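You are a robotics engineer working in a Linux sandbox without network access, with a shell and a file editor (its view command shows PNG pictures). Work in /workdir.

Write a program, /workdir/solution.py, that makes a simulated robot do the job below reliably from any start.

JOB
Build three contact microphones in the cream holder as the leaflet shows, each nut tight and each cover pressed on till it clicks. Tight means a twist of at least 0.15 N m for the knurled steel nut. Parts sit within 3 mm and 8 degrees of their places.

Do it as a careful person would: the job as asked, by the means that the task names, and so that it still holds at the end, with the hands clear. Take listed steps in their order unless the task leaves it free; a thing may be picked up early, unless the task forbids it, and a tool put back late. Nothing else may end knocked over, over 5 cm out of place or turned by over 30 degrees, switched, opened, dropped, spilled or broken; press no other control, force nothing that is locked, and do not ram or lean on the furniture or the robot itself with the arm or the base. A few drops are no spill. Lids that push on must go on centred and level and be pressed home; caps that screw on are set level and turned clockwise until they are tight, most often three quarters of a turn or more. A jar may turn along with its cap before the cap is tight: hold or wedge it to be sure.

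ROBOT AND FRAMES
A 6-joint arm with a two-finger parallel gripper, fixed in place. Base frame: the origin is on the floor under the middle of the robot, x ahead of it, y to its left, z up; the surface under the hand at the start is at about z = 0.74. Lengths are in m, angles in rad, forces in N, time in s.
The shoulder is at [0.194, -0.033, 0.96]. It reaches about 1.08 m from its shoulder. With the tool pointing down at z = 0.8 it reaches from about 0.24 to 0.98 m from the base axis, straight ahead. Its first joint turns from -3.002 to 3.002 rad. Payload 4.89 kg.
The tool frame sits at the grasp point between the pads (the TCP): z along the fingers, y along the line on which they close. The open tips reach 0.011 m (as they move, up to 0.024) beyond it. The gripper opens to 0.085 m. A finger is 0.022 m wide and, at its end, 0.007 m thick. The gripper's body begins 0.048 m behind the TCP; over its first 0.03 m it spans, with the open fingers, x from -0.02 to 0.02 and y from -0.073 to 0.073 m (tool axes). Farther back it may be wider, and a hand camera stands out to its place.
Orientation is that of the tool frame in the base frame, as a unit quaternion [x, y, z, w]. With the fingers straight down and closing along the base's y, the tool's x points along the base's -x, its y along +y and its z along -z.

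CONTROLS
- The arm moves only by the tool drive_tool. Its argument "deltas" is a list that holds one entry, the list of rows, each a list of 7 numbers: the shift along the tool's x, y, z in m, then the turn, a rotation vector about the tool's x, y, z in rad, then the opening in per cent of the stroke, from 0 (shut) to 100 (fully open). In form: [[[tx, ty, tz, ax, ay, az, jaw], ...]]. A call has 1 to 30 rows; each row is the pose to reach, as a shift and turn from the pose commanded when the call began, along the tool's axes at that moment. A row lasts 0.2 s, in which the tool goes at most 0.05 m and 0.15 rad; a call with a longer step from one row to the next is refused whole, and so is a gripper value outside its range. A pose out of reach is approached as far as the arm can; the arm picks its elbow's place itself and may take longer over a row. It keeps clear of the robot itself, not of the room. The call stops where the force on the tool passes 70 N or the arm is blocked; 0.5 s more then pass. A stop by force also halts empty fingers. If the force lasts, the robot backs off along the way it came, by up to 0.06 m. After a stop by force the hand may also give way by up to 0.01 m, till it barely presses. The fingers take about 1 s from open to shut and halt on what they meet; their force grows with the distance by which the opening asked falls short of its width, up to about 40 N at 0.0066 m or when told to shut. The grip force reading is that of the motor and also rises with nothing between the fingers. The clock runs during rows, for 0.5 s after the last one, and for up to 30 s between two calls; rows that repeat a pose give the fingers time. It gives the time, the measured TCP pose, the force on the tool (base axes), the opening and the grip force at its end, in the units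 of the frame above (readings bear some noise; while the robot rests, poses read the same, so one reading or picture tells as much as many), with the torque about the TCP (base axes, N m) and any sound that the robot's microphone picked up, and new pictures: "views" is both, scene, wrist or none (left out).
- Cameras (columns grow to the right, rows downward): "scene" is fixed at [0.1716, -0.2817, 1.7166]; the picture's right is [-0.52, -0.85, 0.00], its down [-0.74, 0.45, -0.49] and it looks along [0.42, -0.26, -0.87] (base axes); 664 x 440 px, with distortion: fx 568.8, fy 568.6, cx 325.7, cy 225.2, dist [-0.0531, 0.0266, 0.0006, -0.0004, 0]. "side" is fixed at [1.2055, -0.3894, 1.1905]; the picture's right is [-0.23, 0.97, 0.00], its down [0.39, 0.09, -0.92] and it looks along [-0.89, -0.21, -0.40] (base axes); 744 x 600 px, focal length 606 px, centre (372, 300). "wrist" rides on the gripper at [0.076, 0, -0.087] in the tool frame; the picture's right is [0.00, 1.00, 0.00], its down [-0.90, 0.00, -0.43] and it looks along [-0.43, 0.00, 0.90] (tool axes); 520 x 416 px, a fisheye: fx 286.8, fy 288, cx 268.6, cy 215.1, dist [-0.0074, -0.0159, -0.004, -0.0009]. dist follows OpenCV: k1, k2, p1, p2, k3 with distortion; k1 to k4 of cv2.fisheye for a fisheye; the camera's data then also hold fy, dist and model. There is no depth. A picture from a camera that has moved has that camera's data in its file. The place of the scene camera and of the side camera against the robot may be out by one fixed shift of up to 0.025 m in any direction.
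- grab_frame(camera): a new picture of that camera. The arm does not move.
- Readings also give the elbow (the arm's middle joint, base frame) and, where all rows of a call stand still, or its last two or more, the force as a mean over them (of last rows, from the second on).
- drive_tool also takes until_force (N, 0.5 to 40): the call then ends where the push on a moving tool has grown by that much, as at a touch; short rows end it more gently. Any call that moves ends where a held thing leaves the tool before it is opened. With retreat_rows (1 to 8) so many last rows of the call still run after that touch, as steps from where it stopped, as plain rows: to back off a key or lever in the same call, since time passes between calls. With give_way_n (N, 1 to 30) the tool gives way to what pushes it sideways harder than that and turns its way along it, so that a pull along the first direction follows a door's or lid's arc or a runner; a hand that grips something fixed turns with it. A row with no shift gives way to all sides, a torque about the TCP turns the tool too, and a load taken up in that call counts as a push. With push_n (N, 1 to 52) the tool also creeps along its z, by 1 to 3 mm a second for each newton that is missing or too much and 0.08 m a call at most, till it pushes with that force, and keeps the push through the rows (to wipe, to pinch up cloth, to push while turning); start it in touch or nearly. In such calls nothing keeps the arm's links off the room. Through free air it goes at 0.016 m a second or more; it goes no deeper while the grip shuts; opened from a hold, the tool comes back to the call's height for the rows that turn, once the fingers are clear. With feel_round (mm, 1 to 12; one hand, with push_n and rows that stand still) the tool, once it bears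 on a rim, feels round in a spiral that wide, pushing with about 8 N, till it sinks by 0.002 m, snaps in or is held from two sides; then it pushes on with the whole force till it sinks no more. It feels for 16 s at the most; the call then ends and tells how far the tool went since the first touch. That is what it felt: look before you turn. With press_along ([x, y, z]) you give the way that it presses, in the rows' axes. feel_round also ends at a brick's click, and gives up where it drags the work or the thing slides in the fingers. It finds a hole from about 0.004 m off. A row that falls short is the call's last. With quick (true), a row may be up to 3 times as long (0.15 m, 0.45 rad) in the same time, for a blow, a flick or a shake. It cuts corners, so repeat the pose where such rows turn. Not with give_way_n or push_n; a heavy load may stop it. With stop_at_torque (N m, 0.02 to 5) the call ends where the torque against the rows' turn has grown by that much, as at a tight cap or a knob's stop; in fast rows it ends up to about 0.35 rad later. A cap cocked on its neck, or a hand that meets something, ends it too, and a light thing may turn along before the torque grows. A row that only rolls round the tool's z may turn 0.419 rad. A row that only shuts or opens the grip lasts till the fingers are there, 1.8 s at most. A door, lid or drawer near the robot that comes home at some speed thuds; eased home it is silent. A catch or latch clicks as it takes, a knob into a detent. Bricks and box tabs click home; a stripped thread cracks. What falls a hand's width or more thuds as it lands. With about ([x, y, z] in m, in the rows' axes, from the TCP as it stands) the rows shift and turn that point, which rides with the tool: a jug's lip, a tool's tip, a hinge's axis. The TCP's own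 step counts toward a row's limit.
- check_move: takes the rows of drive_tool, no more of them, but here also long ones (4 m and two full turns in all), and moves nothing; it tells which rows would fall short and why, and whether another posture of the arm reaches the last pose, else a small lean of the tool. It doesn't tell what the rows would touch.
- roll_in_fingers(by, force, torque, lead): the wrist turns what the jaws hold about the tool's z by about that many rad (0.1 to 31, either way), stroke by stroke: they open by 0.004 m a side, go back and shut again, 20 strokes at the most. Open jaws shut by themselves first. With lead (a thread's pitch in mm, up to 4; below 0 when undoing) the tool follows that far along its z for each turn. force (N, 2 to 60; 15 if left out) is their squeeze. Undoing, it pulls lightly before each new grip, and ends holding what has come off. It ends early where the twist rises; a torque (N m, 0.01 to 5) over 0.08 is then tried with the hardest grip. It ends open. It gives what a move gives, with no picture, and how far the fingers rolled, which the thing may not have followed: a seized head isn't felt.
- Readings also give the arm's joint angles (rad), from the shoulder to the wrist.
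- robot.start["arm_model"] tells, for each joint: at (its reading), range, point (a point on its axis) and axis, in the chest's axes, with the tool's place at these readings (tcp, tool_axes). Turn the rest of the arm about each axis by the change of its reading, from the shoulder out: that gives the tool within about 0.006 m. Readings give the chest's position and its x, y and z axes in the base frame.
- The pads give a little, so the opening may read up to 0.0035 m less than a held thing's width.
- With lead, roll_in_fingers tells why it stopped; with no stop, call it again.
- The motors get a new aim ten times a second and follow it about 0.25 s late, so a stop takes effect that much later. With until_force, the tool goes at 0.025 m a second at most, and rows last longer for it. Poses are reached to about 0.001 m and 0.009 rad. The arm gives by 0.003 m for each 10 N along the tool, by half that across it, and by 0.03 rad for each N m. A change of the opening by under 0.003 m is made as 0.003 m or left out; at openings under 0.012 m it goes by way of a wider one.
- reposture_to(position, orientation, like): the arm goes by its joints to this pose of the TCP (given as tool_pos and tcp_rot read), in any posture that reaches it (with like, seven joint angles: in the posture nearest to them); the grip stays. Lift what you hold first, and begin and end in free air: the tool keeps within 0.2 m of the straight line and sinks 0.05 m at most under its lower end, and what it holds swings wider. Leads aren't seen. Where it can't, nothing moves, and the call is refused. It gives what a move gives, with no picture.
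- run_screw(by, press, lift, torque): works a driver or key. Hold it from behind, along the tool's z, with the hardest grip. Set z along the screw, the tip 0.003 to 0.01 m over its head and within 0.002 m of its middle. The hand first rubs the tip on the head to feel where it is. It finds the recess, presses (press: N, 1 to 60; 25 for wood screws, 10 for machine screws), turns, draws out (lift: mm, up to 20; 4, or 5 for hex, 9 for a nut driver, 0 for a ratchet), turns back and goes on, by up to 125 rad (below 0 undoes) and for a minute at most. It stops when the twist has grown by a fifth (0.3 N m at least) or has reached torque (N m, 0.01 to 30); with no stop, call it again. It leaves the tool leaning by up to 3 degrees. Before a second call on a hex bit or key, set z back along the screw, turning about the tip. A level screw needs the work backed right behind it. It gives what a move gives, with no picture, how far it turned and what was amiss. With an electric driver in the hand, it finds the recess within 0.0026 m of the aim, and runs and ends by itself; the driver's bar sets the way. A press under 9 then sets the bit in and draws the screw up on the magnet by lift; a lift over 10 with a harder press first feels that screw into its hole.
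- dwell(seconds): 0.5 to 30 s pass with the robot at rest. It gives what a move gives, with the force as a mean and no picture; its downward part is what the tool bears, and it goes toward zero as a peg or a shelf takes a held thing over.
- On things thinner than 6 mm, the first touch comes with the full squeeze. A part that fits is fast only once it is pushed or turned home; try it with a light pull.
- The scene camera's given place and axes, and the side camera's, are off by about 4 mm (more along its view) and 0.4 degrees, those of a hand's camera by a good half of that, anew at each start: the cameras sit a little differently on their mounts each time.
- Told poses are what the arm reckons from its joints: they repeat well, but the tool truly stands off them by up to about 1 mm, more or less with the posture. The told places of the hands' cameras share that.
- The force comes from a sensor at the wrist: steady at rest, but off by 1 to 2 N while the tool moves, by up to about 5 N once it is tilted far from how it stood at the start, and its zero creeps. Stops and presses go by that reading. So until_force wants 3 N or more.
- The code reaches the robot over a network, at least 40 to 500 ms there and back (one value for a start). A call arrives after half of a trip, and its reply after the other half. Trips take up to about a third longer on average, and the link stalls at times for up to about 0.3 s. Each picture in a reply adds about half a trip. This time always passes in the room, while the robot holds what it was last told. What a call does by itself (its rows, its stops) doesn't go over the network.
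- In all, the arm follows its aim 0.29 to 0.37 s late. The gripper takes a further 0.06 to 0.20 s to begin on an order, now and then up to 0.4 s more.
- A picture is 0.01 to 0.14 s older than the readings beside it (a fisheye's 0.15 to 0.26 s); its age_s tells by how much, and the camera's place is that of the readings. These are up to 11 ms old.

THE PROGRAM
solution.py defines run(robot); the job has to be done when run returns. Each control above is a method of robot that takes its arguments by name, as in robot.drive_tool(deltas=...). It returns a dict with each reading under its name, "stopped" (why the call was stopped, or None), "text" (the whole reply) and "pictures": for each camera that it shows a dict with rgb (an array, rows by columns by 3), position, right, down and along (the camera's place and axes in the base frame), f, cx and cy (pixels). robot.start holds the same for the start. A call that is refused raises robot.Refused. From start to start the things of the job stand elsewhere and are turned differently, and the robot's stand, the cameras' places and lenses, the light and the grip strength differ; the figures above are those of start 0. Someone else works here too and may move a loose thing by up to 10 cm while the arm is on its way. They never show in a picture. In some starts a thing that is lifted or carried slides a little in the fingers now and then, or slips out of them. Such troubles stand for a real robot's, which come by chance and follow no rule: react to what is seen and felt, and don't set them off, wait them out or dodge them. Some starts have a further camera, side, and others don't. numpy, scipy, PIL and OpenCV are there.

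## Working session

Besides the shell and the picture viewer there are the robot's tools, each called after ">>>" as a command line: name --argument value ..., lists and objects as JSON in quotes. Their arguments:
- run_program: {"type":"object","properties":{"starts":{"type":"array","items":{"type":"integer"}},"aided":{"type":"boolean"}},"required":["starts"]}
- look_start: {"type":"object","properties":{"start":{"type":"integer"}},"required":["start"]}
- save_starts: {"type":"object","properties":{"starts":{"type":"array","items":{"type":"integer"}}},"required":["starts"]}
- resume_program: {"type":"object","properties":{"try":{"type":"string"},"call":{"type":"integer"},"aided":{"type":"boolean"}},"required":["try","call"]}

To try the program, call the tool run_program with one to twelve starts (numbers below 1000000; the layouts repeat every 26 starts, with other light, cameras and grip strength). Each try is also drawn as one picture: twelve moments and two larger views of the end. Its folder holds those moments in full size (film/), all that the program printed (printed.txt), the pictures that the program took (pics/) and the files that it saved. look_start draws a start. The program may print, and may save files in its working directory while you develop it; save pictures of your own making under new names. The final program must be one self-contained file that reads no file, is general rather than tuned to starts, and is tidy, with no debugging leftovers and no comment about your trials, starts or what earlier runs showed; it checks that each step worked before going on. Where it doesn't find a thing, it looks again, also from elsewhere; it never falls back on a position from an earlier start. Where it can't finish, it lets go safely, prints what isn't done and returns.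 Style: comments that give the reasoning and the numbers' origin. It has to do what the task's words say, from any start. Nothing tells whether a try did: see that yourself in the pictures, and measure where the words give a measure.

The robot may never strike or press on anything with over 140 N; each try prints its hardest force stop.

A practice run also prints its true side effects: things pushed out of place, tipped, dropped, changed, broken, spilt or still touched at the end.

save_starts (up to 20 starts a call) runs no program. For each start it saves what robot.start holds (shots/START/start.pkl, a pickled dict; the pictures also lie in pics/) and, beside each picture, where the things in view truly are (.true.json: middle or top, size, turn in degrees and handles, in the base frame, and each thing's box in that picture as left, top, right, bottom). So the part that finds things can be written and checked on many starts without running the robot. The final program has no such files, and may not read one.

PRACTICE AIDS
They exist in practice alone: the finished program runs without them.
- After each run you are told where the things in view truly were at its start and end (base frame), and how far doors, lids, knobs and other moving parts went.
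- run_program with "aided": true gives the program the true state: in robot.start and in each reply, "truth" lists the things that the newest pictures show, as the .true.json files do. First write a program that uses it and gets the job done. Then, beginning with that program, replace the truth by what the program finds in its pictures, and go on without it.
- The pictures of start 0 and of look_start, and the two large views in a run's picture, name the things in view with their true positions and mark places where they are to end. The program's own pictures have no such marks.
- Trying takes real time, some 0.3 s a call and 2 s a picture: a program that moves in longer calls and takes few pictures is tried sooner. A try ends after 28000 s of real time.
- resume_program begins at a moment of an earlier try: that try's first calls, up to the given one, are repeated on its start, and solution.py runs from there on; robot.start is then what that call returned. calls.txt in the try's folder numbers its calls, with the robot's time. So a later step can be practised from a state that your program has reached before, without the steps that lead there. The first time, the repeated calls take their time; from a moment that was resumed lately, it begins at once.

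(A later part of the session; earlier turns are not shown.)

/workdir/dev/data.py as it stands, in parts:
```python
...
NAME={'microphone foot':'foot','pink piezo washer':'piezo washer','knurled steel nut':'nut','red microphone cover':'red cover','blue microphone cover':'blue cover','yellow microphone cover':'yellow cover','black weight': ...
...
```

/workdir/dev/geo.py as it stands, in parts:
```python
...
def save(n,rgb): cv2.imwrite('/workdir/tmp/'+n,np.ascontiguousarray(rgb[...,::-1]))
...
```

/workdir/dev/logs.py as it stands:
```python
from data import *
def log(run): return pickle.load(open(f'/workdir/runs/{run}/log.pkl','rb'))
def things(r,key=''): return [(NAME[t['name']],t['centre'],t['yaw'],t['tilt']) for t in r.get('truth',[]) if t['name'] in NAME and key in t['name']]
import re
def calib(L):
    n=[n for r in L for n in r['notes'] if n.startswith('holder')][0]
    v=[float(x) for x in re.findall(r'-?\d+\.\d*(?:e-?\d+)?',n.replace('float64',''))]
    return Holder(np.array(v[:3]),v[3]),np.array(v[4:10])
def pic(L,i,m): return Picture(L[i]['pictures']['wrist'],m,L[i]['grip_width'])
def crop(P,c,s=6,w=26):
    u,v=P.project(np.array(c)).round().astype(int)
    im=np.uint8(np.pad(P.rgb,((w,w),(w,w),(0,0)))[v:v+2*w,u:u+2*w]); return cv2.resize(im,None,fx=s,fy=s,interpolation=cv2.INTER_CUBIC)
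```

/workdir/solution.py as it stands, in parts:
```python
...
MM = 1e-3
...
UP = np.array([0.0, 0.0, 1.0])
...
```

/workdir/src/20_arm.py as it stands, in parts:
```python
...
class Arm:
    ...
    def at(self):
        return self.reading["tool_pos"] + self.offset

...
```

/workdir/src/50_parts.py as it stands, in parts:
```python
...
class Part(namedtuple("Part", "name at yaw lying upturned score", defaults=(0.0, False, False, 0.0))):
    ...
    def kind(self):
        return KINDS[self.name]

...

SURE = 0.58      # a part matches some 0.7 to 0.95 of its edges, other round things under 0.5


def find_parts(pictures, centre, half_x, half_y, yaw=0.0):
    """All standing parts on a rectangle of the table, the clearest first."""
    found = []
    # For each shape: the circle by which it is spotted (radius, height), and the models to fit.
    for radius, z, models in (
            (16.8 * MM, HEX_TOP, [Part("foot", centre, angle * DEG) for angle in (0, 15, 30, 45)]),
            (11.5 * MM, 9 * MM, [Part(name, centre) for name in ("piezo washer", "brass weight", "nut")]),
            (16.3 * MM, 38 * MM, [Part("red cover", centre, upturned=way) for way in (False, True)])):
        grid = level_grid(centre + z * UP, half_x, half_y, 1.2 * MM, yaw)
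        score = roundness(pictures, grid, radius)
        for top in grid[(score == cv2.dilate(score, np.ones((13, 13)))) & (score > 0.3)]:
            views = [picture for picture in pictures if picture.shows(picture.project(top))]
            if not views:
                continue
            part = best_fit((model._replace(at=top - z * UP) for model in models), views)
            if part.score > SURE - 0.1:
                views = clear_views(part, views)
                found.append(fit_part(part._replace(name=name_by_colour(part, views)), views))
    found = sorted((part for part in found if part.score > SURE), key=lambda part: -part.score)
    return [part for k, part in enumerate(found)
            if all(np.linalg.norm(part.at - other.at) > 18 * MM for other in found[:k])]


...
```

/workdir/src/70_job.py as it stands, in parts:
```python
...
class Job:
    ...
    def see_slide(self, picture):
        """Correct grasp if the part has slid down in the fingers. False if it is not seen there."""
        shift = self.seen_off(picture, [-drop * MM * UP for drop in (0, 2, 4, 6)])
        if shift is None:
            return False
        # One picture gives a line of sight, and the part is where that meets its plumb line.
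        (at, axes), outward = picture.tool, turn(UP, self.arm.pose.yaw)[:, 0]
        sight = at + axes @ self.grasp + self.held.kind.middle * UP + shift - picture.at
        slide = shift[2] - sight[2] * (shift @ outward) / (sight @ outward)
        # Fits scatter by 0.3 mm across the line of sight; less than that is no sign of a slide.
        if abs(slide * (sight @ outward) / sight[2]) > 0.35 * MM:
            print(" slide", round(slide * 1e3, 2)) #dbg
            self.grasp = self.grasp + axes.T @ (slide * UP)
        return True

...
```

```bash
cd /workdir; ./py dev/summary.py 018 2>&1 | cut -c1-500; cat > /tmp/t.py <<'E'
from logs import *
import glob
for d in sorted(glob.glob('runs/018_*')):
    L=log(d[5:]); seen={}
    for r in L:
        for t in r.get('truth',[]):
            if t['name'] not in NAME: seen.setdefault(t['name'],[]).append((*t['centre'],t['yaw']))
    moved={n:np.ptp(np.array(v),axis=0).round(3).tolist() for n,v in seen.items() if np.ptp(np.array(v)[:,:3],axis=0).max()>.0015}
    fmax=max(np.linalg.norm(r['force']) for r in L)
    print(d,len(seen),moved,round(fmax,1),sum('out of reach' in r['text'] for r in L))
E
./py /tmp/t.py
```

```text
018_start6 All three microphones are built. t=863 min look 0.8 seen 0.65 check 0.64 caught [] tw [0.28, 0.28, 0.31] [5.99, 6.06, 6.0] push [21.0, 15.4, 18.5]
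     19:slide -3.36 | 264:slide -1.1
018_start7 All three microphones are built. t=1068 min look 0.67 seen 0.55 check 0.54 caught [] tw [0.28, 0.27, 0.28] [6.0, 6.01, 5.98] push [16.4, 20.1, 18.9]
     34:parts 14  | 48:slide -0.38
018_start9 All three microphones are built. t=842 min look 0.82 seen 0.59 check 0.61 caught [] tw [0.3, 0.26, 0.27] [6.06, 6.06, 6.04] push [24.9, 24.0, 24.8]
     275:slide -0.78 | 317:slide -0.66
018_start10 All three microphones are built. t=1255 min look 0.7 seen 0.59 check 0.55 caught [3.0] tw [0.29, 0.31, 0.31] [6.2, 6.18, 6.04] push [3.7, 21.6, 21.1, 22.4]
     14:fetch foot  | 30:parts 15  | 53:slide -3.34 | 118:parts 7  | 471:slide -0.53
018_start11 All three microphones are built. t=831 min look 0.48 seen 0.59 check 0.55 caught [] tw [0.3, 0.29, 0.3] [5.99, 6.02, 6.06] push [15.6, 14.0, 30.5]
     39:parts 13  | 280:slide -0.75
018_start12 All three microphones are built. t=845 min look 0.76 seen 0.61 check 0.52 caught [] tw [0.3, 0.32, 0.34] [6.0, 6.02, 6.01] push [20.0, 29.4, 23.8]
     19:again 0.0293  | 25:parts 15  | 30:slide -3.04 | 177:parts 5  | 328:slide -5.41
018_start13 All three microphones are built. t=852 min look 0.73 seen 0.64 check 0.64 caught [] tw [0.31, 0.28, 0.31] [6.07, 5.99, 6.0] push [23.2, 22.6, 13.4]
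018_start17 All three microphones are built. t=1014 min look 0.82 seen 0.57 check 0.64 caught [3.1, 2.5] tw [0.31, 0.33, 0.27] [6.06, 6.02, 6.0] push [17.7, 14.5, 16.7]
     14:fetch foot  | 28:parts 15 
018_start21 All three microphones are built. t=1006 min look 0.73 seen 0.53 check 0.48 caught [] tw [0.29, 0.33, 0.27] [6.01, 6.01, 6.08] push [25.8, 21.0, 13.2]
     377:slide -0.64
018_start22 All three microphones are built. t=787 min look 0.6 seen 0.57 check 0.55 caught [] tw [0.3, 0.38, 0.38] [6.0, 6.03, 5.98] push [22.5, 13.7, 18.6]
     46:slide -0.9
018_start23 All three microphones are built. t=862 min look 0.0 seen 0.53 check 0.62 caught [3.1] tw [0.27, 0.31, 0.27] [5.97, 6.04, 6.06] push [3.8, 11.6, 15.8, 14.5]
     21:parts 15  | 74:slide -1.16 | 92:slide 2.83 | 101:again 0.0196  | 107:parts 9  | 108:hole 3.34 3.51
018_start29 All three microphones are built. t=1224 min look 0.63 seen 0.66 check 0.57 caught [] tw [0.27, 0.3, 0.26] [6.0, 6.24, 6.02] push [13.6, 15.3, 27.3]
     14:fetch black weight  | 28:parts 15  | 29:hole 3.45 3.61 | 105:parts 8 
runs/018_start10 5 {} 22.8 0
runs/018_start11 5 {} 31.3 0
runs/018_start12 5 {} 30.8 0
runs/018_start13 5 {} 23.4 0
runs/018_start17 5 {} 17.9 0
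runs/018_start21 5 {} 26.4 0
runs/018_start22 6 {} 22.0 0
runs/018_start23 5 {} 16.1 0
runs/018_start29 5 {} 27.6 0
runs/018_start6 5 {} 21.9 0
runs/018_start7 5 {} 21.2 0
runs/018_start9 5 {} 26.3 0
```

```bash
cd /workdir && awk '$1>=66 && $1<=120' runs/018_start23/trace.txt | cut -c1-200; cat > /tmp/t.py <<'E'
from logs import *
from PIL import Image
L=log('018_start23'); H,m=calib(L)
for i in (91,92,93,94,95,96): print(i,L[i]['tool_pos'],L[i]['force'],[t for t in things(L[i]) if t[1][2]>.79])
Image.fromarray(np.hstack([L[91]['pictures']['wrist']['rgb'],L[92]['pictures']['wrist']['rgb']])).resize((1560,624)).save('tmp/a.png')
E
./py /tmp/t.py | cut -c1-420
```

```text
67 210.1  lower True 0.26 [-0.3, -0.4, 1.6] 0.0227
69 213.8  check 0.73 [ 0.24 -0.37  0.  ] 0.0
69 213.8 plan piezo washer 6.4 (array([ 0.544, -0.535,  0.767]), 150, 5) 105
70 218.2  look 1.0 [0.4 0.2 0. ] []
73 225.1  grip 0.022 16.1 [0.6, -0.4, 1.4] 3.41
73 225.1  seen 0.83 [0.17 0.14 0.  ] 0.0
74 229.1  seen 0.86 [-0.75  0.01 -2.  ] 0.0
74 229.1  slide -1.16
74 229.1  foot 0.78 [0.04 0.21 0.  ]
76 236.1  lower True 0.55 [0.8, -1.5, 0.4] 0.022
78 240.0  check 0.88 [ 0.12 -0.17  0.  ] 0.0
78 240.0 plan black weight 3.3 (array([ 0.157, -0.687,  0.766]), 90, 0) 90
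79 243.8  look 0.86 [-0.   0.1  0. ] []
82 250.7  grip 0.0227 19.6 [0.8, -1.0, 0.5] 3.44
82 250.7  seen 0.74 [-0.15  0.03  0.  ] 0.0
83 253.7  seen 0.84 [-1.41  0.08 -2.  ] 0.0
83 253.7  foot 0.52 [0.12 0.1  0.  ]
85 259.9  lower True -0.23 [0.3, -0.7, 1.4] 0.0227
87 263.6  check 0.87 [-0.03  0.01  0.  ] 0.0
87 263.6 plan purple weight 9.7 (array([ 0.099, -0.509,  0.766]), 90, 0) 90
88 267.8  look 0.98 [-0.1  0.4  0. ] []
91 274.5  grip 0.022 21.3 [0.3, -1.6, 0.5] 3.33
91 274.5  seen 0.73 [0.45 0.17 0.  ] 0.0
92 278.5  seen 0.69 [-2.23  0.02  0.  ] 0.0
92 278.5  slide 2.83
92 278.5  foot 0.59 [ 0.71 -0.12  0.  ]
94 284.7  lower True 0.93 [0.6, -0.7, 1.1] 0.022
96 288.3  check 0.8 [-0.4  -0.34  0.  ] 0.0
96 288.3 plan brass weight 6.3 (array([ 0.446, -0.484,  0.766]), 90, 0) 105
97 292.6  look 1.0 [0.1 0.4 0. ] []
100 299.5  grip 0.022 20.6 [0.2, -0.6, 0.8] 3.33
100 299.5  seen 0.88 [-0.    0.13  0.  ] 0.0
101 301.2  again 0.0196 [ 0.4321 -0.5466  0.8527]
107 319.7 parts 9 [('piezo washer', [0.564, -0.918], 0.6), ('piezo washer', [0.23, -0.912], 0.59)]
107 319.7 recover Part(name='brass weight', at=array([ 0.4441, -0.4872,  0.74  ]), yaw=np.float64(0.0), lying=False, upturned=False, score=np.float64(1.0))
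108 326.0  hole 3.34 3.51
108 326.0 plan brass weight 6.3 (array([ 0.444, -0.487,  0.766]), 90, 0) 105
109 329.9  look 1.0 [0.3 0.5 0. ] []
112 337.0  grip 0.0227 20.5 [0.5, -0.5, 1.1] 3.27
112 337.0  seen 0.88 [0.01 0.07 0.  ] 0.0
113 340.8  seen 0.81 [ 0.19 -0.12  0.  ] 0.0
113 340.8  foot 0.65 [0.11 0.07 0.  ]
115 346.9  lower True -0.11 [0.3, -1.5, 1.0] 0.0227
117 350.4  check 0.81 [ 0.34 -0.38  0.  ] 0.0
117 350.4 plan nut 2.9 (array([ 0.363, -0.618,  0.766]), 90, 0) 435
118 354.8  look 1.0 [0.  0.3 0. ] []
91 [0.0994, -0.5084, 0.7656] [0.3, -1.6, 0.5] []
92 [0.3062, -0.7692, 0.8611] [0.2, -0.4, 0.3] [('purple weight', [0.307, -0.769, 0.844], 90.0, 0)]
93 [0.3069, -0.752, 0.8278] [0.7, -1.7, 0.3] [('purple weight', [0.308, -0.752, 0.811], 90.0, 0)]
94 [0.3069, -0.7519, 0.8037] [0.6, -0.7, 1.1] []
95 [0.3069, -0.7519, 0.8037] [0.2, -0.5, 0.7] []
96 [0.3067, -0.7693, 0.8607] [0.1, -1.1, 0.2] []
```

View /workdir/tmp/a.png

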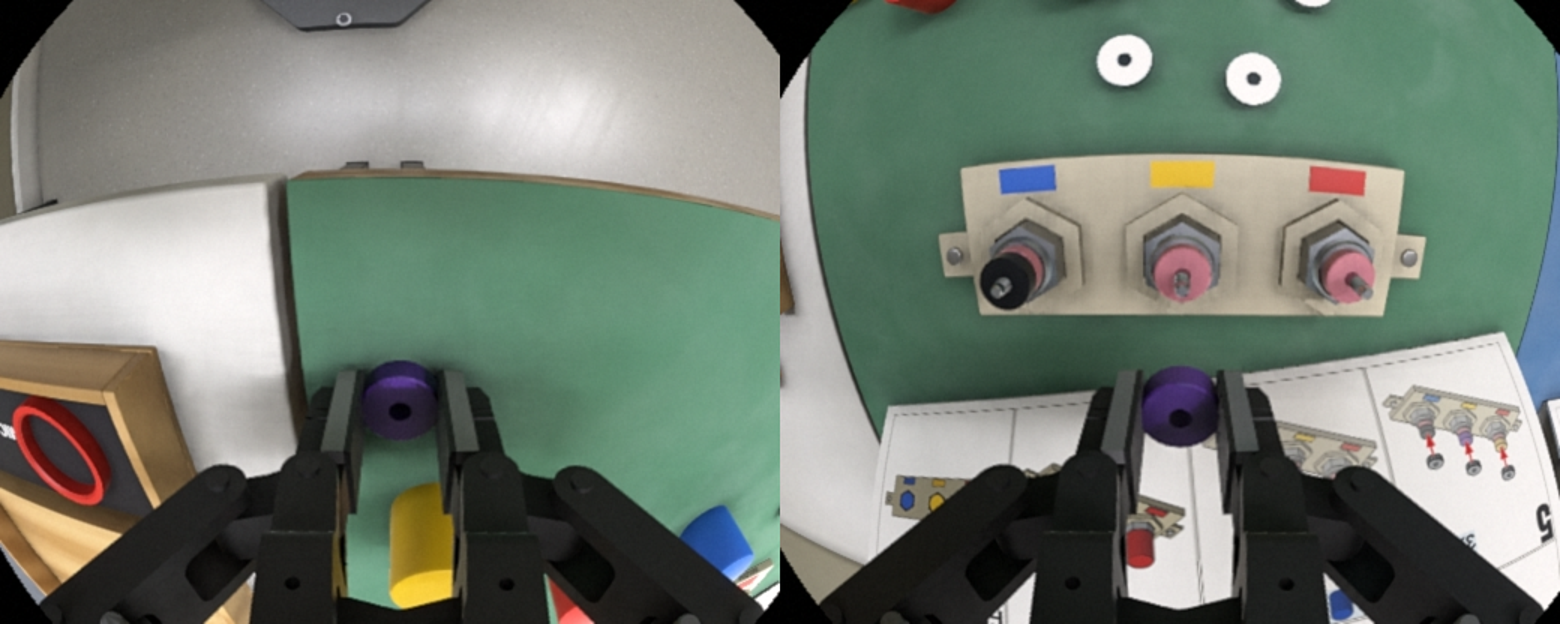

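```bash
cd /workdir && cat > dev/slides.py <<'E'
from logs import *
import glob,sys
from scipy.spatial.transform import Rotation as R
n=0
for d in sorted(sum((glob.glob(f'runs/{p}_*') for p in sys.argv[1:]),[])):
    L=log(d[5:]); g=None
    for i,r in enumerate(L):
        def rel(r):
            A=R.from_quat(r['tcp_rot']).as_matrix(); p=np.array(r['tool_pos'])
            c=[(np.linalg.norm(np.array(t[1])-p),t) for t in things(r)]
            if not c: return None
            dist,t=min(c,key=lambda x:x[0])
            return (A.T@(np.array(t[1])-p),t,A) if dist<.035 else None
        if any(x.startswith(' grip') for x in r['notes']): g=rel(r); gi=i; n+=1
        elif g and any(x.startswith(' seen') for x in r['notes']):
            h=rel(r)
            if h:
                dv=(h[0]-g[0])*1e3
                if np.linalg.norm(dv)>1.9 or h[1][3]>g[1][3]+1: print(d[5:],i,g[1][0],'tool',dv.round(1),'lean',round(np.degrees(np.arccos(-h[2][2,2]))),'tilt',g[1][3],h[1][3],[x for x in r['notes'] if 'slide' in x or 'seen' in x], [x[:24] for k in range(i,i+4) for x in L[k]['notes'] if 'lower' in x])
            g=None
print(n)
E
./py dev/slides.py 014 017 018 | cut -c1-250
```

```text
017_start1 19 foot tool [-0.1 -0.2  4.9] lean 0 tilt 0 0 [' seen 0.83 [-0.63  0.1  -6.  ] 0.0', ' slide -5.15'] [' lower True -0.27 [0.6, ']
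017_start15 30 foot tool [ 0.5 -0.2  5.3] lean 0 tilt 0 0 [' seen 0.73 [ 0.68  0.09 -4.  ] 0.5', ' slide -4.87'] [' lower True 0.43 [-0.2, ']
017_start19 28 foot tool [-0.6  0.4  1.9] lean 0 tilt 0 0 [' seen 0.8 [-0.03 -0.03 -2.  ] -0.0', ' slide -1.97'] [' lower True -0.26 [-0.1,']
017_start20 64 piezo washer tool [ 0.4 -0.   2.1] lean 0 tilt 0 0 [' seen 0.93 [ 0.44 -0.05 -2.  ] 0.0', ' slide -2.64'] [' lower True -0.36 [0.1, ']
017_start20 295 red cover tool [ 0.  -0.2  2.9] lean 0 tilt 0 2 [' seen 0.61 [ 0.32 -0.1  -4.  ] 0.0', ' slide -4.39'] [' lower True -0.97 [-0.3,']
017_start4 286 blue cover tool [-1.  -0.7  4.7] lean 0 tilt 0 1 [' seen 0.68 [-0.76 -0.11 -6.  ] 0.0', ' slide -5.13'] [' lower True -0.14 [-0.3,']
018_start10 53 foot tool [0.7 1.2 3.9] lean 15 tilt 0 0 [' seen 0.64 [ 1.73 -0.08 -2.  ] -6.2', ' slide -3.34'] [' lower True 3.05 [-0.5, ']
018_start12 30 foot tool [-0.4  1.4  2.8] lean 0 tilt 0 0 [' seen 0.75 [-0.74 -0.02 -4.  ] 0.4', ' slide -3.04'] [' lower True 0.09 [-1.0, ']
018_start12 328 red cover tool [ 1.2 -0.1  4.6] lean 0 tilt 0 0 [' seen 0.94 [-0.51  0.13 -6.  ] 0.0', ' slide -5.41'] [' lower True -0.52 [-1.4,']
018_start23 47 foot tool [ 0.1  1.9 -0. ] lean 0 tilt 0 0 [' seen 0.71 [-0.15  0.18  0.  ] 0.8'] [' lower True 0.11 [-0.4, ']/workdir/dev/slides.py:19: RuntimeWarning: invalid value encountered in arccos
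  if np.linalg.norm(dv)>1.9 or h[1][3]>g[1][3]+1: print(d[5:],i,g[1][0],'tool',dv.round(1),'lean',round(np.degrees(np.arccos(-h[2][2,2]))),'tilt',g[1][3],h[1][3],[x for x in r['notes'] if 'slide' in x or 'seen' in x], [x[:24] for k in range(i,i+4) for x in L[k]['notes'] if 'lower' in x])
Traceback (most recent call last):
  File "/workdir/dev/slides.py", line 19, in <module>
    if np.linalg.norm(dv)>1.9 or h[1][3]>g[1][3]+1: print(d[5:],i,g[1][0],'tool',dv.round(1),'lean',round(np.degrees(np.arccos(-h[2][2,2]))),'tilt',g[1][3],h[1][3],[x for x in r['notes'] if 'slide' in x or 'seen' in x], [x[:24] for k in range(i,i+4) for x in L[k]['notes'] if 'lower' in x])
                                                                                                    ~~~~~^^^^^^^^^^^^^^^^^^^^^^^^^^^^^^^^^^^
ValueError: cannot convert float NaN to integer
```

```bash
cd /workdir && sed -i 's/np.arccos(-h\[2\]\[2,2\])/np.arccos(min(1,-h[2][2,2]))/' dev/slides.py && ./py dev/slides.py 018 | tail -n +4| cut -c1-250;  ./py dev/slides.py 008 009 010 011 012 013 015 016 2>&1| cut -c1-200
```

```text
018_start23 47 foot tool [ 0.1  1.9 -0. ] lean 0 tilt 0 0 [' seen 0.71 [-0.15  0.18  0.  ] 0.8'] [' lower True 0.11 [-0.4, ']
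018_start23 92 purple weight tool [ 0.8  0.2 -3.5] lean 0 tilt 0 0 [' seen 0.69 [-2.23  0.02  0.  ] 0.0', ' slide 2.83'] [' lower True 0.93 [0.6, -']
018_start6 19 foot tool [-0.1 -0.6  3.1] lean 0 tilt 0 0 [' seen 0.75 [-0.48  0.   -4.  ] 0.8', ' slide -3.36'] [' lower True 0.06 [0.4, -']
018_start9 162 nut tool [-0.1  2.2  0.2] lean 0 tilt 0 0 [' seen 0.66 [-0.16 -0.15  0.  ] 0.0'] [' lower True 0.1 [-0.2, 0']
189
Traceback (most recent call last):
  File "/workdir/dev/slides.py", line 14, in <module>
    if any(x.startswith(' grip') for x in r['notes']): g=rel(r); gi=i; n+=1
                                          ~^^^^^^^^^
KeyError: 'notes'
```

```bash
cd /workdir && cat > /tmp/t.py <<'E'
from logs import *
import glob,re,ast
for d in sorted(glob.glob('runs/01[4-8]_*')):
    L=log(d[5:]); T={}
    for i,r in enumerate(L):
        for x in r['notes']:
            if x.startswith('parts') and '(' in x:
                H,m=calib(L)
                tr=[t for k in range(max(0,i-14),i+1) for t in things(L[k])]
                for n,p,s in ast.literal_eval(x[x.index('['):]):
                    ok=[t[0] for t in tr if np.hypot(t[1][0]-p[0],t[1][1]-p[1])<.006]
                    print(d[5:],i,n,(np.array(p)-H.at[:2]).round(3),s,'TRUE '+ok[-1] if ok else 'false')
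E
./py /tmp/t.py; ls dev
```

```text
014_start19 14 foot [0.06  0.245] 0.62 TRUE foot
016_start21 126 foot [-0.028  0.138] 0.68 TRUE foot
017_start14 30 foot [0.304 0.038] 0.66 TRUE foot
017_start15 25 foot [0.123 0.213] 0.7 TRUE foot
017_start18 14 piezo washer [ 0.183 -0.169] 0.58 false
017_start19 14 foot [0.06  0.245] 0.66 TRUE foot
017_start19 39 foot [0.06  0.245] 0.63 TRUE foot
017_start5 14 piezo washer [-0.009 -0.165] 0.59 false
018_start23 107 piezo washer [ 0.258 -0.167] 0.6 false
018_start23 107 piezo washer [-0.076 -0.161] 0.59 false
018_start9 14 blue cover [-0.016  0.384] 0.63 false
base.py
bias.py
cal0.pkl
camat.py
core.py
data.py
ev.py
fit0.py
fit1.py
flipview.py
gather.py
geo.py
harness.py
held0.py
heldstat.py
hole.py
hole0.py
inhand.py
l3.py
logs.py
lyall.py
lyrank.py
plantest.py
slides.py
story.py
stress.py
summary.py
t15.py
tiptest.py
tmp1.py
tmp2.py
```

```bash
cd /workdir && python3 - <<'E'
def sub(p,*pairs):
    s=open(p).read()
    for a,b in pairs:
        assert s.count(a)==1,(p,a,s.count(a))
        s=s.replace(a,b)
    open(p,'w').write(s)
sub('src/50_parts.py',
 ("SURE = 0.58      # a part matches some 0.7 to 0.95 of its edges, other round things under 0.5\n",
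  "# The share of its edges that a find has to match. Rings and covers match 0.7 or more, and their\n"
  "# drawings on the leaflet 0.6 at most. A foot's mirroring flats hide some edges, but nothing is like it.\n"
  "SURE = {\"foot\": 0.56, \"ring\": 0.66, \"cover\": 0.66}\n"),
 ("if part.score > SURE - 0.1:","if part.score > SURE[part.kind.shape] - 0.15:"),
 ("    found = sorted((part for part in found if part.score > SURE), key=lambda part: -part.score)\n",
  "    found = sorted((part for part in found if part.score > SURE[part.kind.shape]), key=lambda part: -part.score)\n"))
sub('src/70_job.py',
 ("[-drop * MM * UP for drop in (0, 2, 4, 6)]","[-drop * MM * UP for drop in (0, 2, 4, 6, -2, -4)]"),
 ("if the part has slid down in the fingers","if the part has slid along the fingers"))
E
cat > final.sh <<'E'
#!/bin/sh
cd /workdir
cat src/*.py | grep -v '#dbg$' > solution.py
python3 -m py_compile solution.py && wc -l solution.py
E
chmod +x final.sh; ./final.sh; awk 'length>110 {print FILENAME": "FNR": "length": "$0}' solution.py; cat dev/stress.py | head -40
```

```text
1460 solution.py
solution.py: 47: 112: HOME = 1.2 * MM                                  # a part that is caught on an edge stands 2 mm or more too high
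solution.py: 342: 112:         mounted = np.array([[0, -np.cos(pitch), -np.sin(pitch)], [1, 0, 0], [0, -np.sin(pitch), np.cos(pitch)]])
solution.py: 490: 114:         corners = np.array([(x - half, back, z), (x + half, back, z), (x + half, front, z), (x - half, front, z)])
solution.py: 680: 113:         tops.append(np.median(picture.colours(picture.project(part.at + circle(7 * MM, kind.height, 16)[0])), 0))
solution.py: 718: 112:     found = sorted((part for part in found if part.score > SURE[part.kind.shape]), key=lambda part: -part.score)
solution.py: 749: 117:     for _, middle, bearing in sorted(zip(score[peaks], grid[peaks], heading[peaks]), key=lambda peak: -peak[0])[:20]:
solution.py: 811: 122:         np.stack(np.meshgrid(*(np.linspace(a, b, int((b - a) / (10 * MM)) + 2) for a, b in zip(*box))), -1).reshape(-1, 3)
solution.py: 832: 111:         least = min(least, np.max([abs(x) - PLATE[0] - TAB, PLATE[1] - y, y - PLATE[2], z - RIM_TOP], 0).min())
solution.py: 887: 111:             way.insert(1, self.raised(middle.moved(0.1 * unit((self.reach.shoulder - middle.at) * (1, 1, 0)))))
solution.py: 939: 112:         self.views = [self.look(self.holder.place((*np.add(spot, shift), 0)), 0.175, self.front, angle=10 * DEG)
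solution.py: 965: 114:         pictures = self.views[3:] + [self.look(self.holder.pocket(1), CARRY, toward + swing * DEG, angle=10 * DEG)
solution.py: 978: 111:         floor = min(map(self.holder.pocket, range(3)), key=lambda at: np.linalg.norm(at - self.reach.shoulder))
solution.py: 1008: 116:         doubt = 1 - bare(points[points[:, 2] < self.holder.at[2] + 0.12], self.views + [self.overview], True).mean()
solution.py: 1010: 114:         failures = sum(np.linalg.norm(pose.at - other.at) < 25 * MM and abs(wrap(pose.yaw - other.yaw)) < 50 * DEG
solution.py: 1023: 117:             choices = [(0.8 * abs(shift), yaw, shift * MM) for shift in ((0, -4, 4) if taking and not lean else (0,))
solution.py: 1038: 113:         return [other for other in sum(self.stacks, self.loose) if np.hypot(*(other.at - part.at)[:2]) > 10 * MM]
solution.py: 1056: 111:         grid = level_grid(self.holder.place((0, 0.16, 0)), 0.19, 0.08, 30 * MM, self.holder.yaw).reshape(-1, 3)
solution.py: 1110: 125:         pose = Pose(seen.at + turn(UP, seen.yaw - part.yaw) @ (plan.at - part.at), plan.yaw + seen.yaw - part.yaw, plan.lean)
solution.py: 1137: 119:         return self.arm.reading["grasp_force"] > 6 and -2 * MM < self.arm.width - 2 * part.kind.radius < 2 * MM + extra
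solution.py: 1204: 111:             part = (next((part for part in self.loose if part.name == name and not listed(part, others)), None)
solution.py: 1237: 128:         _, take, tip = min(((*self.best_pose(part, lean, True, yaws), tip) for lean, tip, yaws in ways), key=lambda way: way[0])
solution.py: 1358: 111:         self.push(self.arm.force, 55, lambda: self.arm.clicks > clicks or self.arm.at[2] < pose.at[2] - 6 * MM)

NAME={'microphone foot':'foot','pink piezo washer':'piezo washer','knurled steel nut':'nut','red microphone cover':'red cover','blue microphone cover':'blue cover','yellow microphone cover':'yellow cover','black weight':'black weight','purple weight':'purple weight','brass weight':'brass weight'}
LIGHT=True
def run(robot):
    job=Job(robot); arm=job.arm; job.find_holder(); job.holder=Holder(job.holder.at*(1,1,0)+.74*UP,0.0)
    def T(): return [(NAME[t['name']],np.array(t['centre']),t['yaw'],t['tilt']) for t in arm.reading['truth'] if t['name'] in NAME]
    known=[(NAME[t['name']],np.array(t['centre']),t['yaw'],t['tilt']) for t in robot.start['truth'] if t['name'] in NAME]
    known=list({tuple(k[1]):k for k in known}.values())
    job.loose=[Part(n,c*(1,1,0)+.74*UP,y*DEG+FOOTYAW) for n,c,y,t in known]
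    rng=np.random.default_rng(1); out=[]
    order=sorted(job.loose,key=lambda p:rng.random()+(p.kind.shape=='ring')*.3)
    for part in order*2:
        if not any(part is p for p in job.loose): continue
        kind=part.kind; c,pose=job.best_pose(part,0.0,True)
        if not pose: continue
        arm.opening=2*kind.radius+PLAY
        job.travel(pose.moved(30*MM*UP),pose,rest=1,step=.03)
        arm.grip(2*kind.radius-2*MM if LIGHT else 0)
        job.held=part._replace(at=arm.axes.T@(part.at-arm.at)); f=arm.reading['grasp_force']
        try:
            up=job.raised(pose); away=up.moved(unit((job.holder.at-up.at)*(1,1,0))*.12)
            job.travel(away); job.travel(pose.moved(10*MM*UP),rest=2,views='wrist')
            t=min(T(),key=lambda t:np.linalg.norm(t[1]-arm.at)); q=arm.axes.T@(t[1]-arm.at)-job.held.at
            print(part.name,f,(q*1e3).round(1),t[3]); 
            arm.move(pose.moved(-1*MM*UP),step=3*MM,until_force=4); job.release(kind)
        except Slipped:
            job.held=None; at=arm.at; arm.opening=STROKE
            job.look(part.at,.2,job.front)
            t=[t for t in T() if t[0]==part.name and all(np.hypot(*(t[1]-p.at)[:2])>.01 for p in job.loose if p is not part)]
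            print('SLIP',part.name,((at-pose.at)*1e3).round(0),[(((x[1]-part.at)*1e3).round(0),x[3]) for x in t],round(pose.yaw/DEG))
            job.loose=[p for p in job.loose if p is not part]+[Part(part.name,x[1]*(1,1,0)+.74*UP) for x in t]
    job.travel(job.raised(arm.pose))
FOOTYAW=0
```

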